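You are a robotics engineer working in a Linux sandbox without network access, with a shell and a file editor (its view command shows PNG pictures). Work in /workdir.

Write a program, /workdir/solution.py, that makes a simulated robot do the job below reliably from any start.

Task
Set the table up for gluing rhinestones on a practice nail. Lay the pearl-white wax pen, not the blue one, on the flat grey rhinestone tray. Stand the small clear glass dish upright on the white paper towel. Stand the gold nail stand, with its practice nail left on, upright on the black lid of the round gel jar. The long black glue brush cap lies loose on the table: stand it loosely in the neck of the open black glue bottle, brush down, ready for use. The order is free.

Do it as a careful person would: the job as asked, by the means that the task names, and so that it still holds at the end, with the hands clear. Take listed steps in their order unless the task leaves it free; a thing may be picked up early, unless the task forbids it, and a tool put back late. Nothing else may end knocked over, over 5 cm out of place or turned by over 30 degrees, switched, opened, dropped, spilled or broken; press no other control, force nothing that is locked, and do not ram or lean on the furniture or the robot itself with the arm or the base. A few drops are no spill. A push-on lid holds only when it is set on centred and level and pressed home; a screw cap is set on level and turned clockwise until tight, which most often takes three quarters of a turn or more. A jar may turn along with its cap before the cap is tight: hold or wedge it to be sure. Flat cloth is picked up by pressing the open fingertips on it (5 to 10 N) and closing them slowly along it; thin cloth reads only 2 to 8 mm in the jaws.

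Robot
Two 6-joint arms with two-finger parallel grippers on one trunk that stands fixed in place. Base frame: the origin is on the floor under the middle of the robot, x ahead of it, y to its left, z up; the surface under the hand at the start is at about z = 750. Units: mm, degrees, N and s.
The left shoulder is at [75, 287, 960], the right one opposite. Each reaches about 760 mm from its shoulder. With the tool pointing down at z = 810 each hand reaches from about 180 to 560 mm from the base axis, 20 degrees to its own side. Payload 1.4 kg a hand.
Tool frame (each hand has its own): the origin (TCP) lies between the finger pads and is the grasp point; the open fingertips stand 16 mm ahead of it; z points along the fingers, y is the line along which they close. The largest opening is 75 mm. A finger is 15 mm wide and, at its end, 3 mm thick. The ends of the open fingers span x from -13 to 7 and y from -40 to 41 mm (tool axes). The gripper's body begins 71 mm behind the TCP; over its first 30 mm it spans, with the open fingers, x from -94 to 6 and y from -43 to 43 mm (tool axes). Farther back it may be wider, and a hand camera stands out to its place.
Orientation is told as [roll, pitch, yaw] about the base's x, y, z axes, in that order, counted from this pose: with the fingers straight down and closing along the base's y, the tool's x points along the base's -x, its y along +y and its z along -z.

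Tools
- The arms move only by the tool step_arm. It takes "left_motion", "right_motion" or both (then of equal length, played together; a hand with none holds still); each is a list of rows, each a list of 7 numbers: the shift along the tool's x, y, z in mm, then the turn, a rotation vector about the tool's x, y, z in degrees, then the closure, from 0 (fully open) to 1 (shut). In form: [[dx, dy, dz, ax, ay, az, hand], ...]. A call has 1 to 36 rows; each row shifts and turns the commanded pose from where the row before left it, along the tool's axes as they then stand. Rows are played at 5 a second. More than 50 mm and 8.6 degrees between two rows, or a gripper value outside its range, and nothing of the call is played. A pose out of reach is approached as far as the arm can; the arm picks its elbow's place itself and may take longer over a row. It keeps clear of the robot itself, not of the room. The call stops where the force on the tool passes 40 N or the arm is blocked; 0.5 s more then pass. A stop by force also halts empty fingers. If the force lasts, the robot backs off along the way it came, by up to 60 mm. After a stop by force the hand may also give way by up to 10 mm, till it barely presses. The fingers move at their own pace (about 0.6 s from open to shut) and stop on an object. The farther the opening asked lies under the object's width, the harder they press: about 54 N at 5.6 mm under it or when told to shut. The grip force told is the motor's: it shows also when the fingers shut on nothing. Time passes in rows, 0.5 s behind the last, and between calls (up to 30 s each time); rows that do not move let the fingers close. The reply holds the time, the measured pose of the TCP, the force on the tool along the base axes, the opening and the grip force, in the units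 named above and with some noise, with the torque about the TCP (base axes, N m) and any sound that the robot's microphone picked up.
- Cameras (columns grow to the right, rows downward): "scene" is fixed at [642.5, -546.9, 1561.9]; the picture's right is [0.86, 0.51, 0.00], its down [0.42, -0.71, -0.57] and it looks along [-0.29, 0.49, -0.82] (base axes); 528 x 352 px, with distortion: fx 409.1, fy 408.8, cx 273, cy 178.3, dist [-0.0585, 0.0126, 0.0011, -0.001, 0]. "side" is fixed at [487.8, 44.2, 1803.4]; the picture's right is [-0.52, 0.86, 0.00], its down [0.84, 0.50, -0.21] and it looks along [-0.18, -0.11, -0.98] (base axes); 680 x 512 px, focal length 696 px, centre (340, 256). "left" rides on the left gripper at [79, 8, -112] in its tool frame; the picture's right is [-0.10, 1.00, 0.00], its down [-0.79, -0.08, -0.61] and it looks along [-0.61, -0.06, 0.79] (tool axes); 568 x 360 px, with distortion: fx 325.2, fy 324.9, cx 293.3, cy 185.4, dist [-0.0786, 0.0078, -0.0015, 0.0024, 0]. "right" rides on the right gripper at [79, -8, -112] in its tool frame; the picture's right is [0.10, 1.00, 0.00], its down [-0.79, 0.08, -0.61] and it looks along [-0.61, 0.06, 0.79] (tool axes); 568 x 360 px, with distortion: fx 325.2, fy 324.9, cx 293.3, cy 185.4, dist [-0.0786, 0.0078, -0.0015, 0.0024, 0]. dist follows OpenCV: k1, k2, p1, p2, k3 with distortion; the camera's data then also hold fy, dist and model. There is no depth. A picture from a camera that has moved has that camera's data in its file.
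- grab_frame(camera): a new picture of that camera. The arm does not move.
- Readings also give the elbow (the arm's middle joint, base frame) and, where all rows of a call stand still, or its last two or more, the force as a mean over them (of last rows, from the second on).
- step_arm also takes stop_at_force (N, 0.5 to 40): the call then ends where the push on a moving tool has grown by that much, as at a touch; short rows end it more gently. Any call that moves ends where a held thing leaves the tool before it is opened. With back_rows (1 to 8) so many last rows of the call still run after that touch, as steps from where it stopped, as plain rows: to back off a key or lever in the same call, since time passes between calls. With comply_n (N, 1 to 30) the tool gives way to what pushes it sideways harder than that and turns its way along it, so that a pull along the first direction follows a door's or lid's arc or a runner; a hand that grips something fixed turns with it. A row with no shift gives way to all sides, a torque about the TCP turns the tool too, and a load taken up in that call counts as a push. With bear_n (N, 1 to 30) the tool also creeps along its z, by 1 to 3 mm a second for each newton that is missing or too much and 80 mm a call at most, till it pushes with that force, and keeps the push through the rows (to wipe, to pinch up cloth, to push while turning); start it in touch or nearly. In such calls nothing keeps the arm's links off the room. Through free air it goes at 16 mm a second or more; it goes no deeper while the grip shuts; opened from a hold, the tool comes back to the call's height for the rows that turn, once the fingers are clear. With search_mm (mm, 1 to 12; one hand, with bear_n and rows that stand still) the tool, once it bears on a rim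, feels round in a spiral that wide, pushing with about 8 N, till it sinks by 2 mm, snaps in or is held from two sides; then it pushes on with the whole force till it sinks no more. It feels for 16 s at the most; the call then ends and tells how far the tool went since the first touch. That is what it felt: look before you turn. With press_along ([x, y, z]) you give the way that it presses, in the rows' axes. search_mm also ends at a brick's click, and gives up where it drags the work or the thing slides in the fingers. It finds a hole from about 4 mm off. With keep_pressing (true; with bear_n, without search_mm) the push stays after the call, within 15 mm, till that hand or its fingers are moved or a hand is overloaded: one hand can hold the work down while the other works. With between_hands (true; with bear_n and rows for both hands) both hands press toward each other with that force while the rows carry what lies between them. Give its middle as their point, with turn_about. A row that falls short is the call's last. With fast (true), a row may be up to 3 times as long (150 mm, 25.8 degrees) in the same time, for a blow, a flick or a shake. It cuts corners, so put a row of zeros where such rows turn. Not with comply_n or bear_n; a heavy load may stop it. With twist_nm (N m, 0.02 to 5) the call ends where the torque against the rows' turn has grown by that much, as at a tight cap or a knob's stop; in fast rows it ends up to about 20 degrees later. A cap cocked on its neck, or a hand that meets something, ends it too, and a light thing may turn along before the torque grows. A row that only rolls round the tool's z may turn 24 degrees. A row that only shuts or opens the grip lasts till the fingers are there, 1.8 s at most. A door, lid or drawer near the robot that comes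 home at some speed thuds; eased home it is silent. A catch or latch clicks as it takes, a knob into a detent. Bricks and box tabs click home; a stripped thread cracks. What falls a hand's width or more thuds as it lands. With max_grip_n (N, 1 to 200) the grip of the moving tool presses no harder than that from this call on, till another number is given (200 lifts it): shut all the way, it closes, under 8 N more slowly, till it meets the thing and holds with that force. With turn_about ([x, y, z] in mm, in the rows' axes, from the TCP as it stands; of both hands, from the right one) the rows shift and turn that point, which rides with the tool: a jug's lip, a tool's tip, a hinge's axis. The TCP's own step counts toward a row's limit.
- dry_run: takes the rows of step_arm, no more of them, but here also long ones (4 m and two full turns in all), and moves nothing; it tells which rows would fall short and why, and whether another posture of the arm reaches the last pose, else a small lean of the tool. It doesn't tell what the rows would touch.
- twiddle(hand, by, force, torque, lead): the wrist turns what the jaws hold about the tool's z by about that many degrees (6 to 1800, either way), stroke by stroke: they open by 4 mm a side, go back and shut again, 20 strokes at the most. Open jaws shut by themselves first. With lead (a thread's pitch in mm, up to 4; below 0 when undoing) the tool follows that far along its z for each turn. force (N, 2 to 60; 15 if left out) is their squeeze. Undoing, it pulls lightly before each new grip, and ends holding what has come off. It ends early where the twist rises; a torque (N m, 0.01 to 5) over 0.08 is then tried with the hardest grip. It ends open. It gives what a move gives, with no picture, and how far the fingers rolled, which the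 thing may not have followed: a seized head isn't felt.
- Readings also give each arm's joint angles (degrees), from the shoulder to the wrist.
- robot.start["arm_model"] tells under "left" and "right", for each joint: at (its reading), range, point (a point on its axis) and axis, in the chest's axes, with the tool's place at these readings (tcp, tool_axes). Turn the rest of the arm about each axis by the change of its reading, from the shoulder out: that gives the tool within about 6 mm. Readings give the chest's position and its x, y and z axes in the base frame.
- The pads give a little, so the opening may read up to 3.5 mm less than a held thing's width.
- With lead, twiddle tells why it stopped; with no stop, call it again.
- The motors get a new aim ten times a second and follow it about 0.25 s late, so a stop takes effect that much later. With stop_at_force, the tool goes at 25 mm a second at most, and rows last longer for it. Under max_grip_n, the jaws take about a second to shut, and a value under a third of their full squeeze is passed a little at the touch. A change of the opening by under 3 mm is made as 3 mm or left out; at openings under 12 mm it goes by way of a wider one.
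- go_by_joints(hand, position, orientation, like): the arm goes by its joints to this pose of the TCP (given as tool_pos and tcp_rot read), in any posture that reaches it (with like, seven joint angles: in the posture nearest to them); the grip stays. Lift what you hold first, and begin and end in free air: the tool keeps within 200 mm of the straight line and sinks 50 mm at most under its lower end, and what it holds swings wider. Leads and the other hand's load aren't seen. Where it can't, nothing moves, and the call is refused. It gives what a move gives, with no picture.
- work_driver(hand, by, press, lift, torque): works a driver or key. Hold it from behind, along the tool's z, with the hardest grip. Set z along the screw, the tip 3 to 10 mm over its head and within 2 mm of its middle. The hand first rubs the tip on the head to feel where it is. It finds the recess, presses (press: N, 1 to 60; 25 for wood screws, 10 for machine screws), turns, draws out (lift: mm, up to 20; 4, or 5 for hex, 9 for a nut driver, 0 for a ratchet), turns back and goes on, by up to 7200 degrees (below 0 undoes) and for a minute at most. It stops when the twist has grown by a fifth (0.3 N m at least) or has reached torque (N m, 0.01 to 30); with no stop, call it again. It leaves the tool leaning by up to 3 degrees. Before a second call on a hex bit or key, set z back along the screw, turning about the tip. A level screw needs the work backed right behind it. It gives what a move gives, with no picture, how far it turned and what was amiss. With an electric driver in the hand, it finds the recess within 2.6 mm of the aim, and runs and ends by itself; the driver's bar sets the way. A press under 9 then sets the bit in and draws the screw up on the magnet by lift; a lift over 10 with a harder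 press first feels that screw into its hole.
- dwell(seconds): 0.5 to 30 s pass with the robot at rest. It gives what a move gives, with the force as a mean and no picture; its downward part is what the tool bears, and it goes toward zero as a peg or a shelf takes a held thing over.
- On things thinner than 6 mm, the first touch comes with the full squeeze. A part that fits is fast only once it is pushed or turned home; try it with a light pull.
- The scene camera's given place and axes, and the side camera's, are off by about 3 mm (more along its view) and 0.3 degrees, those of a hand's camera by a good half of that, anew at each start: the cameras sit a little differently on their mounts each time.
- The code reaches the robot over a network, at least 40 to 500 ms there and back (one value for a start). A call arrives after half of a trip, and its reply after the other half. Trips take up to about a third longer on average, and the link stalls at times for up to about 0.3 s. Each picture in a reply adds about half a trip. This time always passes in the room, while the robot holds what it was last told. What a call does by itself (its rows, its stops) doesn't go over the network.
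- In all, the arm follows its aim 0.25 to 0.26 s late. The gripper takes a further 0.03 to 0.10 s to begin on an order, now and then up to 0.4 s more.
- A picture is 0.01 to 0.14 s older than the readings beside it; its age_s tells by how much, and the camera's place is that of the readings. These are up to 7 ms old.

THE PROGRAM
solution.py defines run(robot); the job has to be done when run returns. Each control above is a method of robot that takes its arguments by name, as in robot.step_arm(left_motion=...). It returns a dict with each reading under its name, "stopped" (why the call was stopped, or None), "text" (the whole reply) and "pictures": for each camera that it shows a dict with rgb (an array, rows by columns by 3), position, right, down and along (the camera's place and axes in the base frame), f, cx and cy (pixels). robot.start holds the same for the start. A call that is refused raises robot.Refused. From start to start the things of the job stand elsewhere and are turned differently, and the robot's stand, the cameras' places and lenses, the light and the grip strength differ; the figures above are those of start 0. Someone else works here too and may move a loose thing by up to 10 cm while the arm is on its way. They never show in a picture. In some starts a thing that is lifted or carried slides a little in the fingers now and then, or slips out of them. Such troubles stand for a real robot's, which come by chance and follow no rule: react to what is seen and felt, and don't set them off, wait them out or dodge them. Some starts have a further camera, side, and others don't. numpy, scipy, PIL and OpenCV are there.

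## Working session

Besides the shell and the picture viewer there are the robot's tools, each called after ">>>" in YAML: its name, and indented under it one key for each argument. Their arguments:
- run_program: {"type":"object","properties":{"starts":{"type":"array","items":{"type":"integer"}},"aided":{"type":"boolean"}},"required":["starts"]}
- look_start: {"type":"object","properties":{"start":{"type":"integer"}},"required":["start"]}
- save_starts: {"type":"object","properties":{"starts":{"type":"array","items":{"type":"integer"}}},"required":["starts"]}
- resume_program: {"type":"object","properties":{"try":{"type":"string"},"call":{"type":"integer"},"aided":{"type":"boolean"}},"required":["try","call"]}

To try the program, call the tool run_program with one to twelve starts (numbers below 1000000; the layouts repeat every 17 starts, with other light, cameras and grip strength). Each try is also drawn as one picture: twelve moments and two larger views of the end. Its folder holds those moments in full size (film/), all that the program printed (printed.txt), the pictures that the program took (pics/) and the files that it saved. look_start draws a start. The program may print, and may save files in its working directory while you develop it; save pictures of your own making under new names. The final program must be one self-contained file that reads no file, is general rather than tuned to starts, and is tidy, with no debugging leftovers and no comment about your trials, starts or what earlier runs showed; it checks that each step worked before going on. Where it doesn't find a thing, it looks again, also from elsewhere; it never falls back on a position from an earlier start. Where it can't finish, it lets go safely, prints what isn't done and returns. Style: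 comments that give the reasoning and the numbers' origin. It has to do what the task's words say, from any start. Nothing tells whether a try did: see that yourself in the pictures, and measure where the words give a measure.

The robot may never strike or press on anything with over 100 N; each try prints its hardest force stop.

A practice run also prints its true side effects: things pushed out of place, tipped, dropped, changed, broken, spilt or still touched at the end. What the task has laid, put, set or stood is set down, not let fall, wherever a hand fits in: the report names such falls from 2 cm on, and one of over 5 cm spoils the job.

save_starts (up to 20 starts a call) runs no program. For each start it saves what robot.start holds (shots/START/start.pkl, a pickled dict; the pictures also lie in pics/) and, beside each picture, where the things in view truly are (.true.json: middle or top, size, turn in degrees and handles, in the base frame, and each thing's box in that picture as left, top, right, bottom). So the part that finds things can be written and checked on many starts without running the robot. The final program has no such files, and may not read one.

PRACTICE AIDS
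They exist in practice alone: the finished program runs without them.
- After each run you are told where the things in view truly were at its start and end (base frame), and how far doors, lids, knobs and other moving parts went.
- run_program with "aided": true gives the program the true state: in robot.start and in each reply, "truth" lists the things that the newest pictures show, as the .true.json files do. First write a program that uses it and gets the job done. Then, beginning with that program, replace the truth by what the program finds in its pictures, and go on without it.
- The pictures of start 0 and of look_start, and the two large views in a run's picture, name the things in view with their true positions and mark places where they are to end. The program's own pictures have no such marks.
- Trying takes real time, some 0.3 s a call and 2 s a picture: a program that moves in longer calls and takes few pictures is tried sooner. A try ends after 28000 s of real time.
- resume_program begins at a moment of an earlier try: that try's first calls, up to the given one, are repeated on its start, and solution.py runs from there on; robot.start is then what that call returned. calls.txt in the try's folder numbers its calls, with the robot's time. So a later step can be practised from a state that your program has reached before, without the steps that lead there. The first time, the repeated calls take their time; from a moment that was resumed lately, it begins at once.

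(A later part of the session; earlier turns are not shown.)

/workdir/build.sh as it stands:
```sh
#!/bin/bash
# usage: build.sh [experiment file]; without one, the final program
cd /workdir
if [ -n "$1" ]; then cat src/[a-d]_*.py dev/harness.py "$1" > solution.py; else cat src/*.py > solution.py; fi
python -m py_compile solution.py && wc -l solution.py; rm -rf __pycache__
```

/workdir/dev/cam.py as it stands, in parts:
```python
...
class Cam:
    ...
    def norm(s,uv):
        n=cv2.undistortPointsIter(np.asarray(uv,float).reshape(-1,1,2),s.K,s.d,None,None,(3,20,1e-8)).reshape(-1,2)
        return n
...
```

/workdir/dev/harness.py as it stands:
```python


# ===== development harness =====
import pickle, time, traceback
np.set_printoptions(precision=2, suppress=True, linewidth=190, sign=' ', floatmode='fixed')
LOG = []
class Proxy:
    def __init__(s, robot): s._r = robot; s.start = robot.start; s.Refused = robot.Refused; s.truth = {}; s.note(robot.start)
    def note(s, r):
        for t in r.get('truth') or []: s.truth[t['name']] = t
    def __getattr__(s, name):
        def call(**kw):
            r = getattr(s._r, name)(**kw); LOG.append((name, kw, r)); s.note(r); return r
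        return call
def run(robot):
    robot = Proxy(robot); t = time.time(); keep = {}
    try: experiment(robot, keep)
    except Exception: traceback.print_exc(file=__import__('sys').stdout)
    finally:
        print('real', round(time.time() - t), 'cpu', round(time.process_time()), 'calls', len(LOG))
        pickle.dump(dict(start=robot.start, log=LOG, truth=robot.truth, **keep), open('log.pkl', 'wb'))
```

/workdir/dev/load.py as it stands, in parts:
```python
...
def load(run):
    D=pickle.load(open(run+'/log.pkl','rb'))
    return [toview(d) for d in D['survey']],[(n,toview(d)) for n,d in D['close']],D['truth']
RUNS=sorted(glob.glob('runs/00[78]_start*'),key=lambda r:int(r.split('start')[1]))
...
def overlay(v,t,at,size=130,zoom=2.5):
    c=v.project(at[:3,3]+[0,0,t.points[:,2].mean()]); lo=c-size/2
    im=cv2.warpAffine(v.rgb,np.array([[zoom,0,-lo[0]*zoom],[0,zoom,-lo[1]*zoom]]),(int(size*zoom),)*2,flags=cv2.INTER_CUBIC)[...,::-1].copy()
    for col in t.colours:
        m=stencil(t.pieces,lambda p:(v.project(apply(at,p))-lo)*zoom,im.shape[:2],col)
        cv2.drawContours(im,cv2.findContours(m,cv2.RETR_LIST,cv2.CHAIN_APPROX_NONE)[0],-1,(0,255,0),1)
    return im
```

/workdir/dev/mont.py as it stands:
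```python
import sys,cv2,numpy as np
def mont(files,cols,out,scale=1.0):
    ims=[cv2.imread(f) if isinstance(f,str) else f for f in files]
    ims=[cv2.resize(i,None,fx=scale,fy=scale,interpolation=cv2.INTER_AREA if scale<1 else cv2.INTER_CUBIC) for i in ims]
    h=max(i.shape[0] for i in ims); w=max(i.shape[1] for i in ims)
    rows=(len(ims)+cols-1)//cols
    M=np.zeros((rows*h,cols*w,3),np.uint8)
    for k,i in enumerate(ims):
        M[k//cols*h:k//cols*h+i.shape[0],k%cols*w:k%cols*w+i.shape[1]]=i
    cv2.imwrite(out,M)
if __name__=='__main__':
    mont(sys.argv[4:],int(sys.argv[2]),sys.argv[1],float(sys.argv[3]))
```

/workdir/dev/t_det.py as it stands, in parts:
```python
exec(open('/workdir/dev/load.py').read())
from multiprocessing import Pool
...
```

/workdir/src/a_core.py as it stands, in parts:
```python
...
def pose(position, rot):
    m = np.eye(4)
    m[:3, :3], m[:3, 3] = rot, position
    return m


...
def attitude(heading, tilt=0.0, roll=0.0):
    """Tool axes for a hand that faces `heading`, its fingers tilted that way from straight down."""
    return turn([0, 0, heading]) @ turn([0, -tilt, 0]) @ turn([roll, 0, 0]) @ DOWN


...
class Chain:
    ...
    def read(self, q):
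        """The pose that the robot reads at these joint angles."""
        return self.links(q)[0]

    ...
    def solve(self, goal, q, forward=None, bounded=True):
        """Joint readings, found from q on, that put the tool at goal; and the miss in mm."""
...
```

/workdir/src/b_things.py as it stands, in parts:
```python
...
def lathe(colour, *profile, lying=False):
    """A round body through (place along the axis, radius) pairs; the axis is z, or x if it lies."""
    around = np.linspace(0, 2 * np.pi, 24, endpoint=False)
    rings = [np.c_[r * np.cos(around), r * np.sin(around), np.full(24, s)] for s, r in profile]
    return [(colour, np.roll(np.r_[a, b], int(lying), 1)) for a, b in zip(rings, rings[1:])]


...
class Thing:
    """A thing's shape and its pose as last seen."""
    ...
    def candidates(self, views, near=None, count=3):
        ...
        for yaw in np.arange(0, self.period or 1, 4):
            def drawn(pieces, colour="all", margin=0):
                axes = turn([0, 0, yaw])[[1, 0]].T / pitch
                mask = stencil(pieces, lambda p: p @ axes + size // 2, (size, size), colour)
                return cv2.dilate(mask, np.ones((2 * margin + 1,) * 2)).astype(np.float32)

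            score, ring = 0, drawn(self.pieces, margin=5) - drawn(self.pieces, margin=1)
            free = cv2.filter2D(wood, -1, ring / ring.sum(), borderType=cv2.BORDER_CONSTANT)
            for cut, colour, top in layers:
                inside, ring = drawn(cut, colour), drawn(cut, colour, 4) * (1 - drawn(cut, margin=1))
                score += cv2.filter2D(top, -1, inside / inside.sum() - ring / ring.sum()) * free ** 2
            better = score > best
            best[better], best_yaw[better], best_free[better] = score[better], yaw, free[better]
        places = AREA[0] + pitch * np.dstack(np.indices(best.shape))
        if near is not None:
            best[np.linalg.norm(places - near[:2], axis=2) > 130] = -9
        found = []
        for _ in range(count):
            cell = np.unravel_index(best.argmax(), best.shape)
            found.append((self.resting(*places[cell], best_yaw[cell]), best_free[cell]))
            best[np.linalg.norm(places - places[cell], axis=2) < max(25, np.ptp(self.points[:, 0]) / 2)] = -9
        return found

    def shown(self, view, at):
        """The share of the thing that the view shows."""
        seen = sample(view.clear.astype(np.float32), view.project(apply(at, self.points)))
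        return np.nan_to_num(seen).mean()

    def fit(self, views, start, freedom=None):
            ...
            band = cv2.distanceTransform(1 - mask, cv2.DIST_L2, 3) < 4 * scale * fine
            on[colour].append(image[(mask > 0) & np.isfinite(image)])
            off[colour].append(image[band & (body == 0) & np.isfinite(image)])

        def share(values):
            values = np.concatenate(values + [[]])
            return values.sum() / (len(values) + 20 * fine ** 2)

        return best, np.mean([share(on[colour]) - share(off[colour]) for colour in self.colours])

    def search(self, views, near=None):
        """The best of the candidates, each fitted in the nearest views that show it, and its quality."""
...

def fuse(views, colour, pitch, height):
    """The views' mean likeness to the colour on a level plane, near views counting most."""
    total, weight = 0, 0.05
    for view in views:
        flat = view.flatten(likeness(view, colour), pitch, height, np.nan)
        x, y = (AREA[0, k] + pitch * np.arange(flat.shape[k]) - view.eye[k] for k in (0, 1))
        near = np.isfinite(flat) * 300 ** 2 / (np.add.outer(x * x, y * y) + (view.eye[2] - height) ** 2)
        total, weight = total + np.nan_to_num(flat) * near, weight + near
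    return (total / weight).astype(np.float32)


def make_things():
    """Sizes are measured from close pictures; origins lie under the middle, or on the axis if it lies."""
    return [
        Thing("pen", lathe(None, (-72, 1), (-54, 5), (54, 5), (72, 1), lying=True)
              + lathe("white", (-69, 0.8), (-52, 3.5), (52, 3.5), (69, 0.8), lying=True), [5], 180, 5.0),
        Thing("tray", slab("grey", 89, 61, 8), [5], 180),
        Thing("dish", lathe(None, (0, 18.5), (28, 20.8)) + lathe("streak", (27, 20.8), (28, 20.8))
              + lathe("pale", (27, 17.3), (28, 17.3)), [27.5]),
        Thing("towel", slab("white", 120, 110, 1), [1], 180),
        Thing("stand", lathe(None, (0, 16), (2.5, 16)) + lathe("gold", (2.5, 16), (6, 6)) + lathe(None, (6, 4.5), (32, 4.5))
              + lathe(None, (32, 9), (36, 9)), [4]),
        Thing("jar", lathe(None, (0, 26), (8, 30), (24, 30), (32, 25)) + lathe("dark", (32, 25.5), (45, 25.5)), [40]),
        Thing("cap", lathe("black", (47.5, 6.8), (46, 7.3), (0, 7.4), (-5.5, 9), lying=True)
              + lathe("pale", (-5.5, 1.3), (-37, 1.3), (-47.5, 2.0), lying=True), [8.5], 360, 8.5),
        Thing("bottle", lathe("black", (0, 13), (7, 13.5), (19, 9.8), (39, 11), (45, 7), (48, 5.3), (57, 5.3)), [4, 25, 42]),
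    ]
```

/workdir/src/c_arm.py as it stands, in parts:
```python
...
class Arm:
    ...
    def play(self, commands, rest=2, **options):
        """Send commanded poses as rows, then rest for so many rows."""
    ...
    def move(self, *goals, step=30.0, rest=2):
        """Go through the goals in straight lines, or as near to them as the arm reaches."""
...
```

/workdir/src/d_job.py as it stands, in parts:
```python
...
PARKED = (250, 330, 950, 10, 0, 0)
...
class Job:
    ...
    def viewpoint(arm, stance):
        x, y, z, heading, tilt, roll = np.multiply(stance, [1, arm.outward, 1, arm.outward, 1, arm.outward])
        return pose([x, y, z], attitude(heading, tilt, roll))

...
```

View /workdir/v/a.png

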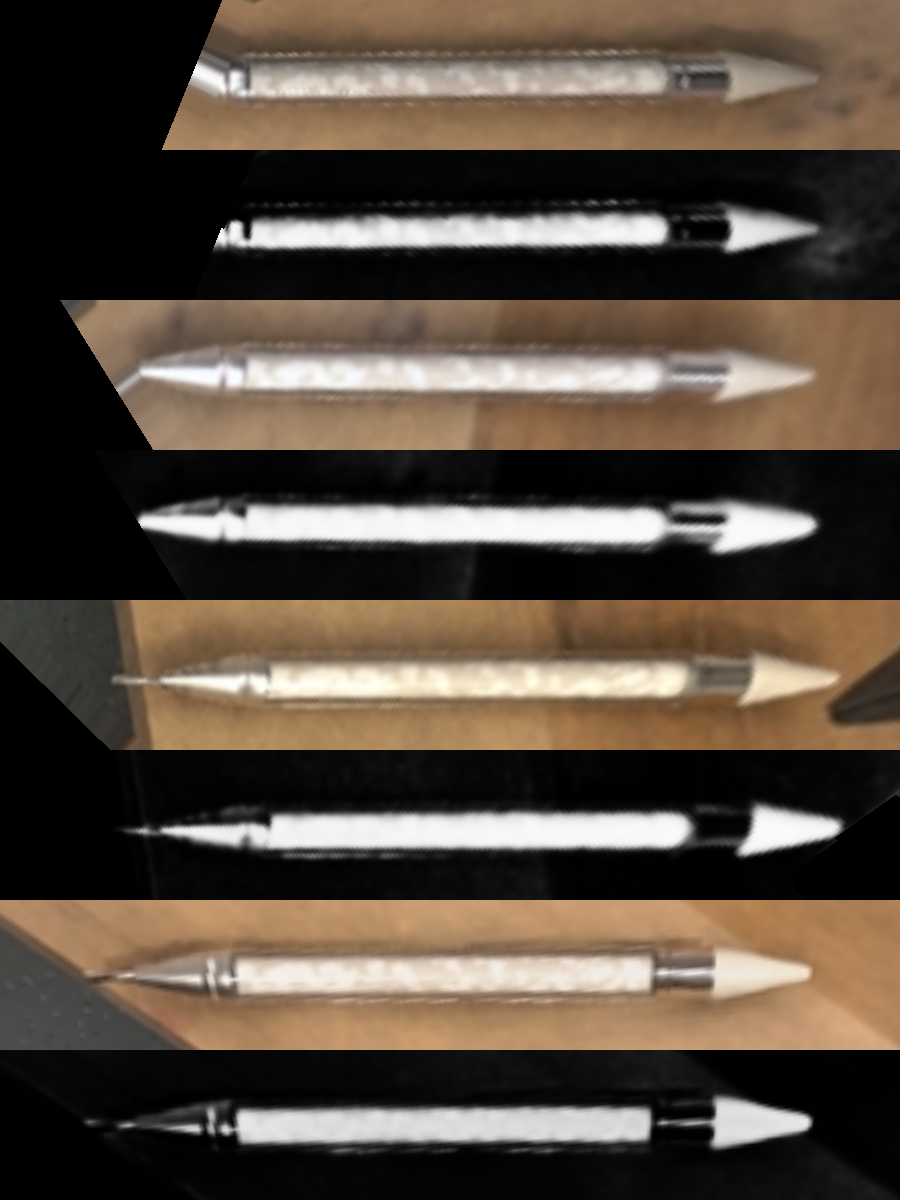

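```bash
cd /workdir; python - <<'E'
s=open('/workdir/src/b_things.py').read()
old=s[s.index('        Thing("pen"'):s.index('        Thing("tray"')]
new='''        Thing("pen", lathe(None, (-72, 1), (-46, 5), (54, 5), lying=True) + lathe("white", (-42, 3.6), (42, 3.6), lying=True)
              + lathe("white", (54, 4.6), (72, 1), lying=True), [5], 360, 5.0),
'''
s=s.replace(old,new)
open('/workdir/src/b_things.py','w').write(s)
E
timeout 560 python dev/t_det.py pen jar
```

```text
pen
   t17 None q 0.00 false 0.55 at [-144.00  280.00] close [] 4.5s
   t18 [-0.36  4.15] q 0.52 false 0.21 at [-31.00 152.00] close [-0.17 -0.76  0.59] 5.2s
   t19 [-1.09  1.11] q 0.62 false 0.31 at [-33.00 150.00] close [-0.28 -0.39  0.72] 4.6s
   t20 [ 2.18 -3.03] q 0.72 false 0.27 at [-30.00 147.00] close [ 0.16 -0.07  0.82] 4.7s
   t21 [ 3.73  0.02] q 0.61 false 0.29 at [-31.00 149.00] close [-0.04 -0.19  0.80] 4.7s
   t22 [ 3.97 -0.12] q 0.72 false 0.32 at [-87.00 401.00] close [-0.24 -0.12  0.81] 4.6s
   t23 [ 3.28 -2.60] q 0.63 false 0.26 at [-25.00 150.00] close [ 0.07 -0.55  0.70] 5.4s
   t24 [ 1.90 -1.37] q 0.71 false 0.36 at [-28.00 149.00] close [-0.43 -0.25  0.80] 4.6s
   t25 [-0.79  2.65] q 0.69 false 0.26 at [-33.00 151.00] close [-0.11  0.41  0.64] 4.8s
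   t26 [-0.81 -3.11] q 0.62 false 0.44 at [ 112.00 -258.00] close [-0.32  0.78  0.71] 5.4s
   t27 [ 2.73  2.56] q 0.67 false 0.29 at [-27.00 152.00] close [-0.50 -0.16  0.77] 5.2s
   t28 None q 0.00 false 0.52 at [-92.00 364.00] close [] 5.1s
   t29 [ 0.55 -4.79] q 0.56 false 0.30 at [-33.00 144.00] close [ 0.42 -0.70  0.73] 5.3s
   t30 [ 1.71  7.42] q 0.65 false 0.29 at [-33.00 156.00] close [-0.30 -0.34  0.75] 6.7s
   t31 None q 0.00 false 0.56 at [-124.00  370.00] close [] 4.5s
   t32 [ 3.76 -1.23] q 0.75 false 0.34 at [-40.00 142.00] close [-0.17 -0.08  0.76] 5.6s
   t33 [ 1.61  1.29] q 0.57 false 0.29 at [-103.00  379.00] close [-0.35 -0.78  0.79] 6.0s
jar
   t17 [-1.25  4.60] q 0.47 false 0.34 at [  37.00  312.00] close [ 0.08 -0.14  0.74] 0.6s
   t18 [-1.37  2.51] q 0.47 false 0.36 at [  17.00  251.00] close [ 0.20 -0.07  0.77] 0.5s
   t19 [-2.33  1.03] q 0.56 false 0.32 at [-98.00 250.00] close [ 0.41  0.07  0.60] 0.6s
   t20 [-2.37 -4.69] q 0.59 false 0.36 at [  13.00  243.00] close [ 0.35  0.24  0.69] 0.6s
   t21 [-1.09 -1.83] q 0.47 false 0.34 at [  17.00  223.00] close [ 0.42  0.14  0.74] 0.6s
   t22 [-1.62 -2.10] q 0.60 false 0.40 at [-118.00  272.00] close [ 0.69  0.50  0.70] 0.5s
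   t23 [ 2.17 -0.71] q 0.57 false 0.35 at [-47.00 213.00] close [ 0.33  0.20  0.63] 0.7s
   t24 [-1.43 -1.91] q 0.58 false 0.26 at [  65.00  720.00] close [ 0.46  0.07  0.64] 0.6s
   t25 [-2.76  0.26] q 0.46 false 0.35 at [-34.00 223.00] close [ 0.26  0.22  0.73] 0.6s
   t26 [-3.11 -1.56] q 0.47 false 0.34 at [  44.00  246.00] close [ 0.28  0.44  0.74] 0.7s
   t27 [ 2.10  2.38] q 0.55 false 0.35 at [  22.00  220.00] close [ 0.26  0.22  0.57] 0.6s
   t28 [-1.70  5.02] q 0.39 false 0.38 at [   3.00  229.00] close [ 0.56  0.06  0.65] 0.6s
   t29 [-2.55 -5.48] q 0.61 false 0.32 at [-43.00 828.00] close [ 0.52  0.23  0.70] 0.7s
   t30 [-3.69  5.06] q 0.56 false 0.33 at [  23.00  232.00] close [ 0.18 -0.01  0.60] 0.6s
   t31 [ 0.76  5.34] q 0.56 false 0.25 at [  68.00  729.00] close [ 0.16  0.16  0.50] 0.6s
   t32 [ 1.77 -2.43] q 0.54 false 0.33 at [-40.00 825.00] close [ 0.55  0.34  0.20] 0.6s
   t33 [-1.36  0.50] q 0.58 false 0.33 at [  36.00  245.00] close [ 0.29  0.19  0.64] 0.6s
```

View /workdir/v/a.png

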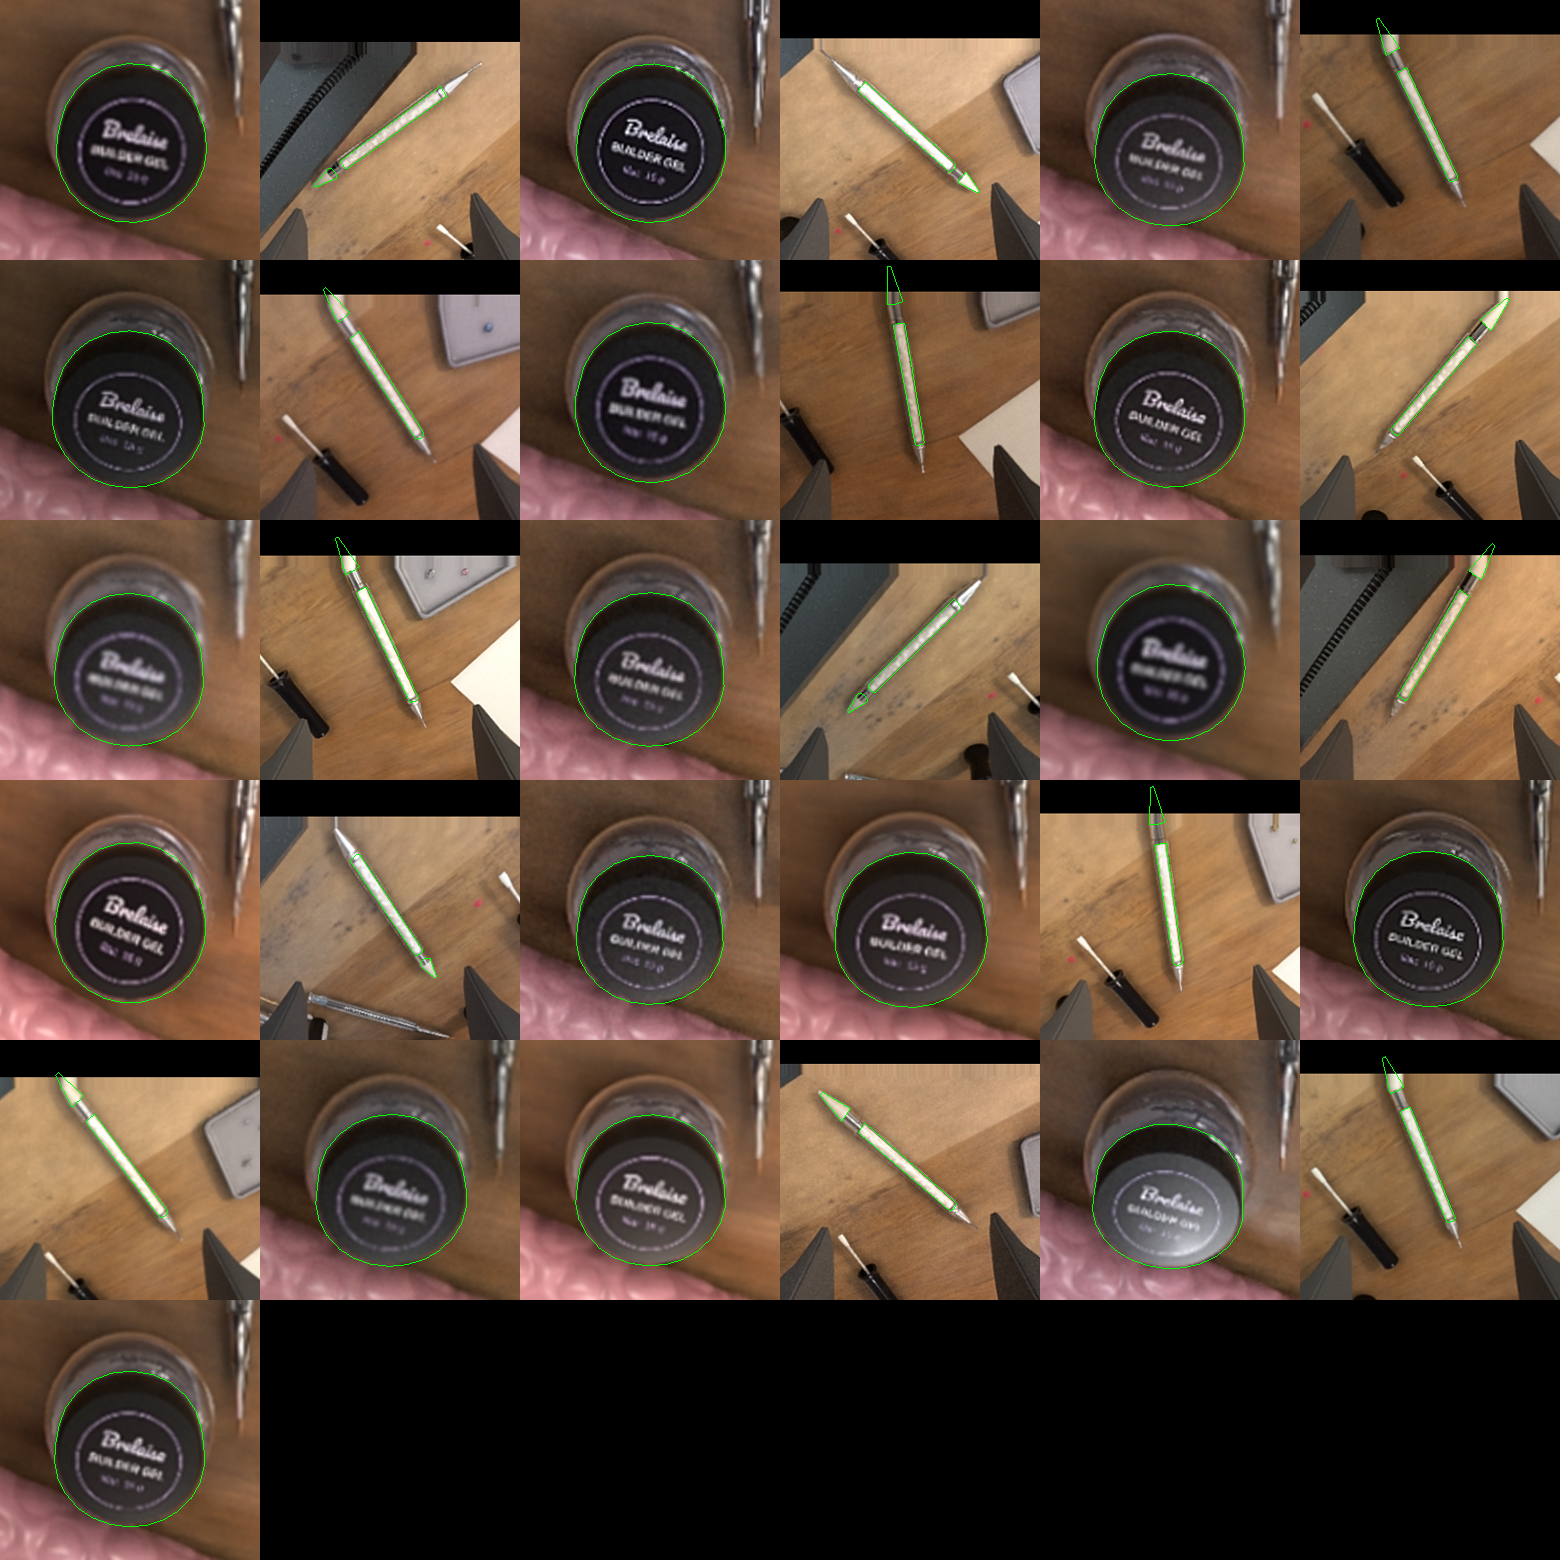

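```bash
cd /workdir; python - <<'E'
s=open('/workdir/src/b_things.py').read()
s=s.replace("""            for cut, colour, top in layers:
                inside""","""            free = cv2.dilate(free, np.ones((21, 21)))      # so that the table's edge doesn't push the peak
            for cut, colour, top in layers:
                inside""")
open('/workdir/src/b_things.py','w').write(s)
E
timeout 560 python dev/t_det.py pen dish
cat > dev/v4.py <<'E'
exec(open('/workdir/dev/load.py').read())
ims=[]
th={t.name:t for t in make_things()}; t=th['dish']
for run in [r for r in RUNS if r[-2:] in('31','30','27','33')]:
    S,C,T=load(run)
    for p,q in t.search(S):
        ranked = sorted(S, key=lambda v: np.linalg.norm(v.eye - p[:3, 3]) / (t.shown(v, p) + 0.01) ** 2)
        for v in ranked[:2]:
            im=overlay(v,t,p,100,2); cv2.putText(im,f"{q:.2f} {p[0,3]:.0f} {p[1,3]:.0f}",(2,12),0,0.45,(0,255,255)); ims.append(im)
mont(ims,6,'v/a.png')
E
python dev/v4.py
```

```text
pen
   t17 [-0.95  6.81] q 0.61 false 0.25 at [ 115.00  492.00] close [ 0.23 -0.68  0.62] 5.0s
   t18 [-0.63  2.88] q 0.58 false 0.23 at [  57.00  532.00] close [ 0.23  0.61  0.59] 5.0s
   t19 [-1.09  1.11] q 0.62 false 0.24 at [  14.00  452.00] close [-0.28 -0.39  0.72] 4.5s
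   t20 [ 2.18 -3.03] q 0.72 false 0.23 at [  18.00  447.00] close [ 0.16 -0.07  0.82] 4.7s
   t21 [ 3.73  0.02] q 0.61 false 0.27 at [223.00 -64.00] close [-0.04 -0.19  0.80] 4.9s
   t22 [ 3.97 -0.12] q 0.72 false 0.49 at [ 116.00 -249.00] close [-0.24 -0.12  0.81] 4.6s
   t23 [ 3.28 -2.60] q 0.63 false 0.37 at [  18.00  450.00] close [ 0.07 -0.55  0.70] 6.1s
   t24 [ 1.90 -1.37] q 0.71 false 0.18 at [222.00 -65.00] close [-0.43 -0.25  0.80] 5.1s
   t25 [-0.79  2.65] q 0.69 false 0.23 at [  59.00  531.00] close [-0.11  0.41  0.64] 4.5s
   t26 [-1.05 -2.18] q 0.63 false 0.58 at [ 113.00 -249.00] close [ 0.04 -0.45  0.71] 4.4s
   t27 [ 1.45  2.83] q 0.66 false 0.23 at [  59.00  532.00] close [-0.08 -0.26  0.76] 4.6s
   t28 [-0.39  7.59] q 0.58 false 0.26 at [ 119.00  493.00] close [ 0.89 -0.26  0.74] 4.9s
   t29 [ 0.55 -4.79] q 0.56 false 0.25 at [-89.00 925.00] close [ 0.42 -0.70  0.73] 4.8s
   t30 [ 1.71  7.42] q 0.65 false 0.28 at [  16.00  456.00] close [-0.30 -0.34  0.75] 5.2s
   t31 [ 0.44  4.07] q 0.66 false 0.19 at [  18.00  456.00] close [ 0.53  0.83  0.66] 5.6s
   t32 [ 3.76 -1.23] q 0.75 false 0.46 at [ 124.00 -248.00] close [-0.17 -0.08  0.76] 4.9s
   t33 [ 1.61  1.29] q 0.57 false 0.17 at [226.00 -61.00] close [-0.35 -0.78  0.79] 5.0s
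dish
   t17 [-1.39  4.70] q 0.61 false 0.39 at [ 186.00  861.00] close [ 0.06 -0.22  0.63] 0.7s
   t18 [-4.08  1.28] q 0.46 false 0.32 at [ 191.00  832.00] close [-0.06 -0.02  0.61] 0.7s
   t19 [-3.25  0.69] q 0.49 false 0.32 at [ 186.00  836.00] close [ 0.04 -0.26  0.59] 0.6s
   t20 [ 3.56 -2.66] q 0.58 false 0.39 at [ 191.00  836.00] close [-0.17 -0.20  0.55] 0.7s
   t21 [ 2.62 -0.86] q 0.53 false 0.25 at [-120.00  916.00] close [ 0.04  0.19  0.57] 0.6s
   t22 [ 2.88  0.62] q 0.46 false 0.42 at [ 196.00  830.00] close [-0.06  0.00  0.51] 0.6s
   t23 [ 1.42 -1.69] q 0.47 false 0.41 at [ 184.00  853.00] close [-0.29 -0.00  0.62] 0.8s
   t24 [-1.37 -2.52] q 0.47 false 0.41 at [ 184.00  851.00] close [ 0.10 -0.23  0.61] 0.7s
   t25 [-0.88  0.38] q 0.46 false 0.39 at [ 187.00  857.00] close [-0.00 -0.03  0.57] 0.9s
   t26 [-0.56 -0.81] q 0.61 false 0.34 at [ 202.00  833.00] close [-0.09 -0.22  0.62] 0.7s
   t27 [-0.40  0.77] q 0.62 false 0.36 at [ 192.00  835.00] close [ 0.17 -0.08  0.63] 0.7s
   t28 [ 3.42  6.72] q 0.47 false 0.46 at [ 190.00  858.00] close [ 0.00  0.00  0.57] 0.8s
   t29 [-1.22 -5.11] q 0.47 false 0.39 at [ 184.00  834.00] close [-0.11  0.08  0.59] 0.7s
   t30 [ 0.69  6.05] q 0.45 false 0.39 at [ 193.00  833.00] close [ 0.10 -0.17  0.58] 0.8s
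   t31 [ 0.51  5.55] q 0.42 false 0.39 at [ 191.00  836.00] close [-0.16 -0.24  0.52] 0.8s
   t32 [ 1.58 -1.52] q 0.57 false 0.42 at [ 192.00  828.00] close [-0.18 -0.05  0.62] 0.8s
   t33 [-2.10  0.42] q 0.45 false 0.41 at [ 186.00  838.00] close [-0.10  0.06  0.58] 0.8s
```

View /workdir/v/a.png

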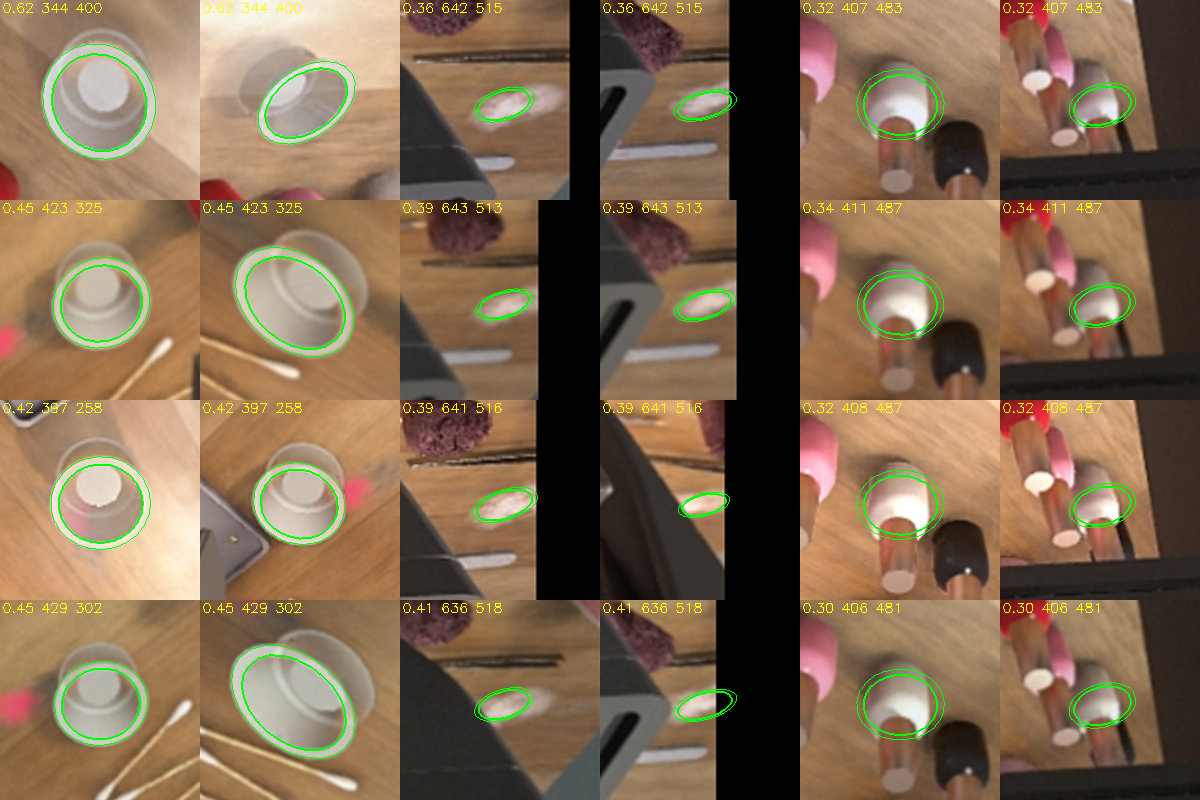

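```bash
cd /workdir; python - <<'E'
s=open('/workdir/src/b_things.py').read()
s=s.replace("""        return best, np.mean([share(on[colour]) - share(off[colour]) for colour in self.colours])""",
"""        contrasts = [max(share(on[colour]) - share(off[colour]), 0) for colour in self.colours]
        return best, np.prod(contrasts) ** (1 / len(contrasts))""")
s=s.replace("""        if near is not None:
            best[np.linalg.norm(places - near[:2], axis=2) > 130] = -9
""","""        if near is None:        # things of the job lie within an arm's reach of 600 mm, beside the trunk
            best[(np.hypot(places[..., 0] - 60, abs(places[..., 1]) - 250) > 600) | (abs(places[..., 1]) > 530)] = -9
        else:
            best[np.linalg.norm(places - near[:2], axis=2) > 130] = -9
""")
open('/workdir/src/b_things.py','w').write(s)
E
timeout 570 python dev/t_det.py cap dish pen | cut -c1-110
```

```text
pen
   t17 [-0.95  6.81] q 0.61 false 0.25 at [ 115.00  492.00] close [ 0.23 -0.68  0.62] 4.8s
   t18 [-0.63  2.88] q 0.58 false 0.23 at [  57.00  532.00] close [ 0.23  0.61  0.59] 5.0s
   t19 [-1.09  1.11] q 0.62 false 0.24 at [  14.00  452.00] close [-0.28 -0.39  0.72] 4.9s
   t20 [ 2.18 -3.03] q 0.72 false 0.23 at [  18.00  447.00] close [ 0.16 -0.07  0.82] 4.7s
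   t21 [ 3.73  0.02] q 0.61 false 0.21 at [ 119.00  483.00] close [-0.04 -0.19  0.80] 4.4s
   t22 [ 3.97 -0.12] q 0.72 false 0.28 at [  19.00  450.00] close [-0.24 -0.12  0.81] 3.8s
   t23 [ 3.28 -2.60] q 0.63 false 0.37 at [  18.00  450.00] close [ 0.07 -0.55  0.70] 3.7s
   t24 [ 1.90 -1.37] q 0.71 false 0.16 at [  59.00  528.00] close [-0.43 -0.25  0.80] 4.7s
   t25 [-0.79  2.65] q 0.69 false 0.23 at [  59.00  531.00] close [-0.11  0.41  0.64] 4.6s
   t26 [-1.05 -2.18] q 0.63 false 0.58 at [ 113.00 -249.00] close [ 0.04 -0.45  0.71] 4.1s
   t27 [ 1.45  2.83] q 0.66 false 0.23 at [  59.00  532.00] close [-0.08 -0.26  0.76] 5.0s
   t28 [-0.39  7.59] q 0.58 false 0.26 at [ 119.00  493.00] close [ 0.89 -0.26  0.74] 5.1s
   t29 [ 0.55 -4.79] q 0.56 false 0.14 at [196.00 -72.00] close [ 0.42 -0.70  0.73] 4.6s
   t30 [ 1.71  7.42] q 0.65 false 0.28 at [  16.00  456.00] close [-0.30 -0.34  0.75] 4.6s
   t31 [ 0.44  4.07] q 0.66 false 0.19 at [  18.00  456.00] close [ 0.53  0.83  0.66] 5.0s
   t32 [ 3.76 -1.23] q 0.75 false 0.20 at [  63.00  528.00] close [-0.17 -0.08  0.76] 5.0s
   t33 [ 1.61  1.29] q 0.57 false 0.21 at [ 115.00  487.00] close [-0.35 -0.78  0.79] 4.8s
dish
   t17 [-1.39  4.70] q 0.58 false 0.13 at [-45.00 804.00] close [ 0.06 -0.22  0.59] 0.7s
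   t18 [-4.08  1.28] q 0.43 false 0.16 at [ 191.00  832.00] close [-0.06 -0.02  0.58] 0.7s
   t19 [-3.25  0.69] q 0.46 false 0.13 at [  14.00  156.00] close [ 0.04 -0.26  0.54] 0.7s
   t20 [ 3.56 -2.66] q 0.57 false 0.18 at [-36.00 799.00] close [-0.17 -0.20  0.51] 0.7s
   t21 [ 2.62 -0.86] q 0.52 false 0.13 at [  16.00  157.00] close [ 0.04  0.19  0.54] 0.8s
   t22 [ 2.88  0.62] q 0.39 false 0.16 at [17.00 -6.00] close [-0.06  0.00  0.43] 0.8s
   t23 [ 1.42 -1.69] q 0.45 false 0.19 at [-41.00 799.00] close [-0.29 -0.00  0.59] 0.5s
   t24 [-1.37 -2.52] q 0.47 false 0.13 at [  16.00  154.00] close [ 0.10 -0.23  0.58] 0.8s
   t25 [-0.88  0.38] q 0.44 false 0.15 at [  15.00  161.00] close [-0.00 -0.03  0.53] 0.7s
   t26 [-0.56 -0.81] q 0.59 false 0.19 at [ 256.00  528.00] close [-0.09 -0.22  0.58] 0.7s
   t27 [-0.40  0.77] q 0.60 false 0.24 at [-43.00 803.00] close [ 0.17 -0.08  0.61] 0.7s
   t28 [ 3.42  6.72] q 0.44 false 0.21 at [ 17.00   1.00] close [ 0.00  0.00  0.51] 0.8s
   t29 [-1.22 -5.11] q 0.44 false 0.18 at [-118.00  -99.00] close [-0.11  0.08  0.55] 0.8s
   t30 [ 0.69  6.05] q 0.41 false 0.26 at [-39.00 807.00] close [ 0.10 -0.17  0.54] 0.7s
   t31 [ 0.51  5.55] q 0.32 false 0.25 at [-42.00 807.00] close [-0.16 -0.24  0.44] 0.8s
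   t32 [ 1.58 -1.52] q 0.54 false 0.21 at [ 117.00 -204.00] close [-0.18 -0.05  0.58] 0.7s
   t33 [-2.10  0.42] q 0.42 false 0.22 at [-44.00 801.00] close [-0.10  0.06  0.53] 0.8s
cap
   t17 [-2.26  4.16] q 0.51 false 0.32 at [ 158.00  821.00] close [-0.18  0.15  0.64] 5.2s
   t18 [-3.42  1.43] q 0.58 false 0.26 at [ 154.00  817.00] close [ 0.36  0.17  0.66] 5.4s
   t19 [-3.24  0.31] q 0.57 false 0.30 at [ 157.00  814.00] close [-0.19 -0.03  0.66] 4.7s
   t20 [-1.59 -3.91] q 0.54 false 0.27 at [ 165.00  802.00] close [-0.10 -0.07  0.66] 5.1s
   t21 [ 0.22 -1.76] q 0.50 false 0.27 at [ 164.00  813.00] close [-0.03  0.21  0.66] 5.5s
   t22 [ 0.23 -0.68] q 0.63 false 0.10 at [-40.00 387.00] close [-0.46 -0.28  0.64] 5.4s
   t23 [ 2.07 -1.57] q 0.56 false 0.29 at [ 160.00  810.00] close [ 0.02  0.20  0.66] 5.0s
   t24 [-2.14 -2.54] q 0.55 false 0.29 at [ 158.00  810.00] close [ 0.06  0.08  0.68] 5.2s
   t25 [-3.09 -0.29] q 0.51 false 0.34 at [ 161.00  815.00] close [ 0.12  0.45  0.66] 5.4s
   t26 [-2.39 -1.03] q 0.63 false 0.14 at [ 114.00 -221.00] close [ 0.21 -0.24  0.68] 5.4s
   t27 [ 1.54  1.81] q 0.56 false 0.26 at [ 159.00  815.00] close [ 0.09  0.01  0.67] 5.2s
   t28 [-0.56  6.08] q 0.64 false 0.11 at [-91.00 361.00] close [-0.36 -0.11  0.65] 5.5s
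   t29 [-1.84 -5.35] q 0.56 false 0.27 at [ 159.00  809.00] close [-0.22 -0.09  0.67] 5.1s
   t30 [-2.28  5.48] q 0.55 false 0.15 at [-31.00 843.00] close [ 0.13 -0.28  0.66] 5.5s
   t31 [-0.21  4.83] q 0.57 false 0.17 at [-35.00 843.00] close [-0.12  0.10  0.68] 6.1s
   t32 [ 2.14 -2.12] q 0.63 false 0.16 at [-142.00  529.00] close [-0.39  0.01  0.61] 5.2s
   t33 [-1.36  0.19] q 0.56 false 0.24 at [ 157.00  816.00] close [ 0.15 -0.17  0.67] 5.4s
```

```bash
cd /workdir; cat > dev/v4.py <<'E'
exec(open('/workdir/dev/load.py').read())
ims=[]
th={t.name:t for t in make_things()}
for run,n in [(r,n) for r in RUNS for k,n in (('26','pen'),('23','pen'),('25','cap')) if r[-2:]==k]:
    S,C,T=load(run); t=th[n]
    for p,q in t.search(S)[1:2]:
        ranked = sorted(S, key=lambda v: np.linalg.norm(v.eye - p[:3, 3]) / (t.shown(v, p) + 0.01) ** 2)
        for v in ranked[:4]:
            im=overlay(v,t,p,200,1.5); cv2.putText(im,f"{q:.2f} {p[0,3]:.0f} {p[1,3]:.0f}",(2,12),0,0.45,(0,255,255)); ims.append(im)
mont(ims,4,'v/a.png')
E
python dev/v4.py
```

```text
(no output)
```

View /workdir/v/a.png

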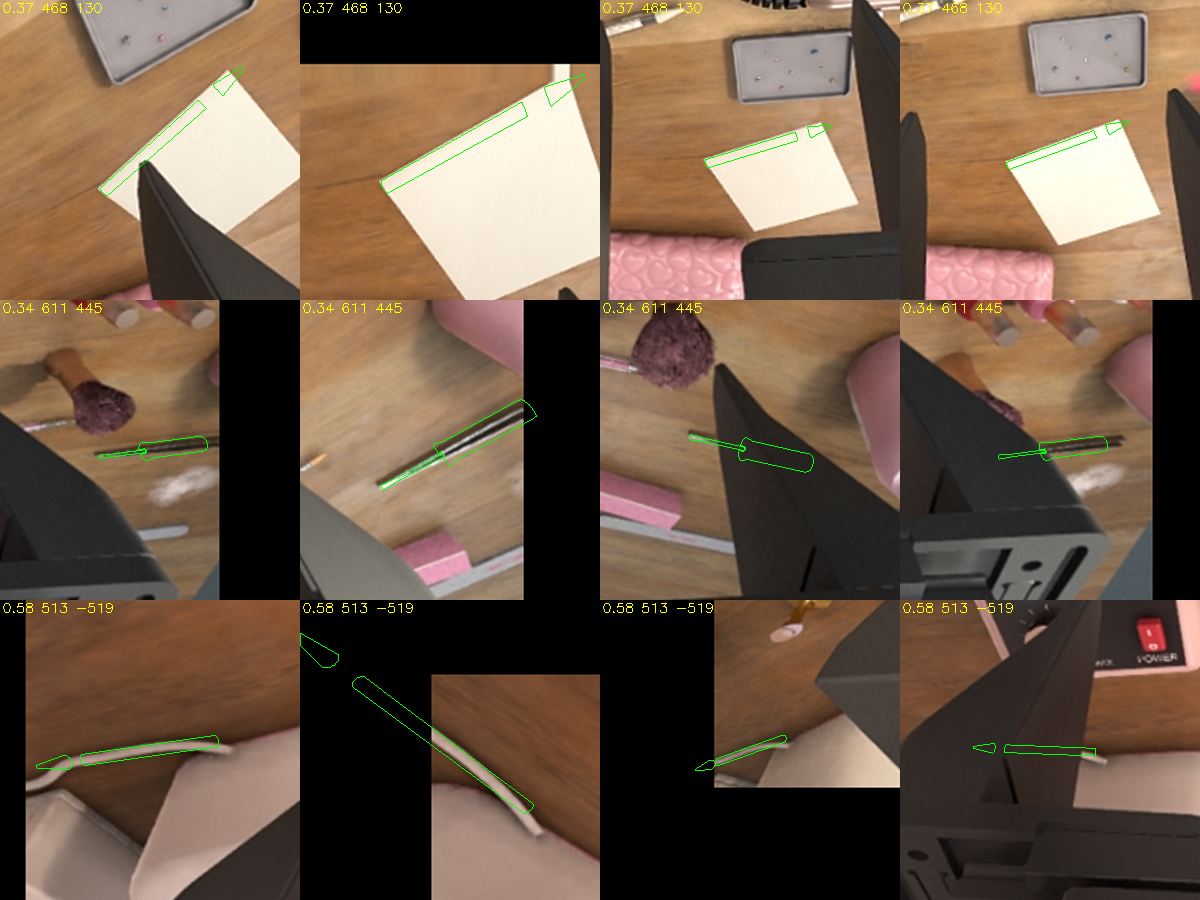

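```bash
cd /workdir; python - <<'E'
s=open('/workdir/src/b_things.py').read()
s=s.replace("""        if near is None:        # things of the job lie within an arm's reach of 600 mm, beside the trunk
            best[(np.hypot(places[..., 0] - 60, abs(places[..., 1]) - 250) > 600) | (abs(places[..., 1]) > 530)] = -9
        else:
            best[np.linalg.norm(places - near[:2], axis=2) > 130] = -9
""","""        likely = plausible(places, near)
        best *= likely
""")
s=s.replace("best_yaw[cell]), best_free[cell]))","best_yaw[cell]), best_free[cell] * likely[cell]))")
s=s.replace('''def fuse(views''','''def plausible(places, near):
    """A weight for finding a thing there: within 100 mm of where it was, or else in front of the robot."""
    middle, reach = ([380, 0], 420) if near is None else (near[:2], 125)
    return np.minimum(1, reach / (np.linalg.norm(places - middle, axis=-1) + 1)) ** 2


def fuse(views''')
open('/workdir/src/b_things.py','w').write(s)
E
cat > dev/e3.py <<'E'
def experiment(robot, keep):
    job = Job(robot); L, R = job.arms; data = keep['data'] = []
    L.move(job.viewpoint(L, PARKED), step=40)
    R.move(pose([450, -80, 920], attitude(25, 65)), step=40, rest=4)
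    aim0 = R.chain.solve(R.command, R.q, R.chain.read, False)[0]
    print('aim', aim0, 'q', R.q)
    ramp = np.r_[np.arange(0, 30), np.arange(30, -30, -1), np.arange(-30, 10)] / 15.0
    for r in ramp:
        aim = aim0 + r * Arm.LAG
        R.play([R.chain.read(aim)], rest=2); data.append((aim - aim0, R.q - aim0))
    for k in range(6):
        R.play([], rest=3); data.append((aim - aim0, R.q - aim0))
E
./build.sh dev/e3.py
```

```text
808 solution.py
```

>>> run_program:
  starts: [18,19]
  aided: true

```text
start 18: the program ran to its end; ended at 167 s after 138 calls; force stops 0; side effects: none; picture: runs/009_start18/film.png
truly, at the start (base frame, mm): pearl wax pen middle [238.0, 8.0, 755.0], turned -101.0 degrees; rhinestone tray middle [339.0, 161.0, 754.0], turned -92.0 degrees; dappen dish middle [375.0, 293.0, 764.0], turned -48.0 degrees; paper towel middle [469.0, 160.0, 751.0], its own corners [[506.0, 231.0, 750.0], [506.0, 231.0, 751.0], [541.0, 127.0, 751.0], [541.0, 127.0, 750.0]], 53% lying open; gold nail stand middle [400.0, -320.0, 768.0], turned 90.0 degrees; gel jar lid middle [446.0, -184.0, 789.0], turned 90.0 degrees; glue brush cap middle [368.0, -20.0, 759.0], turned 90.0 degrees; nail glue bottle middle [428.0, -69.0, 778.0], turned 18.0 degrees; primer brush cap middle [333.0, -225.0, 787.0], turned 98.0 degrees; primer bottle middle [333.0, -225.0, 774.0], turned 98.0 degrees; liner brush middle [374.0, -169.0, 755.0], turned 23.0 degrees; cotton swab middle [286.0, -229.0, 752.0], turned -168.0 degrees; blue wax pen middle [333.0, -244.0, 756.0], turned -173.0 degrees; nail drill handpiece middle [265.0, 247.0, 766.0], turned 90.0 degrees; builder gel jar middle [446.0, -184.0, 770.0], turned 90.0 degrees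; handpiece cradle middle [265.0, 250.0, 761.0], turned 90.0 degrees
truly, at the end (base frame, mm): pearl wax pen middle [238.0, 8.0, 755.0], turned -101.0 degrees; rhinestone tray middle [339.0, 161.0, 754.0], turned -92.0 degrees; dappen dish middle [375.0, 293.0, 764.0], turned -48.0 degrees; paper towel middle [469.0, 160.0, 751.0], its own corners [[506.0, 231.0, 750.0], [506.0, 231.0, 751.0], [541.0, 127.0, 751.0], [541.0, 127.0, 750.0]], 53% lying open; gold nail stand middle [400.0, -320.0, 768.0], turned 90.0 degrees; gel jar lid middle [446.0, -184.0, 789.0], turned 90.0 degrees; glue brush cap middle [368.0, -20.0, 759.0], turned 90.0 degrees; nail glue bottle middle [428.0, -69.0, 778.0], turned 18.0 degrees; builder gel jar middle [446.0, -184.0, 770.0], turned 90.0 degrees; sanding band middle [265.0, 331.0, 766.0], turned to -0.0 degrees (shut 0.0, open 360.0); cherry brush cap middle [365.0, 385.0, 789.0], turned 76.0 degrees; quilted arm rest middle [592.0, -84.0, 772.0]; liner brush middle [374.0, -169.0, 755.0], turned 23.0 degrees; nail drill handpiece middle [265.0, 247.0, 766.0], turned 90.0 degrees; handpiece cradle middle [265.0, 250.0, 761.0], turned 90.0 degrees; primer brush cap middle [333.0, -225.0, 787.0], turned 98.0 degrees
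truly, parts that move: sanding band turns from 0 (shut) to 360 (open) degrees: -0 at the start, -0 to -0 on the way, -0 at the end
aim [ 31.05   7.93 135.21 -28.51  95.28   3.12] q [ 31.46   7.47 134.87 -28.20  95.98   3.26]
real 106 cpu 2 calls 138

start 19: the program ran to its end; ended at 176 s after 138 calls; force stops 0; side effects: none; picture: runs/009_start19/film.png
truly, at the start (base frame, mm): pearl wax pen middle [343.0, 60.0, 755.0], turned 13.0 degrees; rhinestone tray middle [380.0, 170.0, 754.0], turned 90.0 degrees; dappen dish middle [424.0, 299.0, 764.0], turned -122.0 degrees; paper towel middle [519.0, 161.0, 751.0], its own corners [[556.0, 231.0, 750.0], [556.0, 231.0, 751.0], [591.0, 127.0, 751.0], [591.0, 127.0, 750.0]], 53% lying open; gold nail stand middle [450.0, -320.0, 768.0], turned 90.0 degrees; gel jar lid middle [496.0, -184.0, 789.0], turned 90.0 degrees; glue brush cap middle [418.0, -20.0, 759.0], turned 90.0 degrees; nail glue bottle middle [359.0, -73.0, 778.0], turned -55.0 degrees; primer brush cap middle [383.0, -225.0, 787.0], turned 98.0 degrees; primer bottle middle [383.0, -225.0, 774.0], turned 98.0 degrees; nail drill handpiece middle [315.0, 247.0, 766.0], turned 90.0 degrees; cotton swab middle [336.0, -229.0, 752.0], turned -168.0 degrees; liner brush middle [424.0, -169.0, 755.0], turned 23.0 degrees; handpiece cradle middle [315.0, 250.0, 761.0], turned 90.0 degrees; blue wax pen middle [383.0, -244.0, 756.0], turned -173.0 degrees; builder gel jar middle [496.0, -184.0, 770.0], turned 90.0 degrees
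truly, at the end (base frame, mm): pearl wax pen middle [343.0, 60.0, 755.0], turned 13.0 degrees; rhinestone tray middle [380.0, 170.0, 754.0], turned 90.0 degrees; dappen dish middle [424.0, 299.0, 764.0], turned -122.0 degrees; paper towel middle [519.0, 161.0, 751.0], its own corners [[556.0, 231.0, 750.0], [556.0, 231.0, 751.0], [591.0, 127.0, 751.0], [591.0, 127.0, 750.0]], 53% lying open; gold nail stand middle [450.0, -320.0, 768.0], turned 90.0 degrees; gel jar lid middle [496.0, -184.0, 789.0], turned 90.0 degrees; glue brush cap middle [418.0, -20.0, 759.0], turned 90.0 degrees; nail glue bottle middle [359.0, -73.0, 778.0], turned -55.0 degrees; builder gel jar middle [496.0, -184.0, 770.0], turned 90.0 degrees; liner brush middle [424.0, -169.0, 755.0], turned 23.0 degrees; primer brush cap middle [383.0, -225.0, 787.0], turned 98.0 degrees; sanding band middle [315.0, 331.0, 766.0], turned to -0.0 degrees (shut 0.0, open 360.0); primer bottle middle [383.0, -225.0, 774.0], turned 98.0 degrees; nail drill handpiece middle [315.0, 247.0, 766.0], turned 90.0 degrees; handpiece cradle middle [315.0, 250.0, 761.0], turned 90.0 degrees; cherry brush cap middle [415.0, 385.0, 789.0], turned 76.0 degrees
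truly, parts that move: sanding band turns from 0 (shut) to 360 (open) degrees: -0 at the start, -0 to -0 on the way, -0 at the end
aim [ 31.02   7.93 135.25 -28.56  95.26   3.10] q [ 31.13   7.46 135.14 -28.40  95.45   3.25]
real 111 cpu 1 calls 138
```

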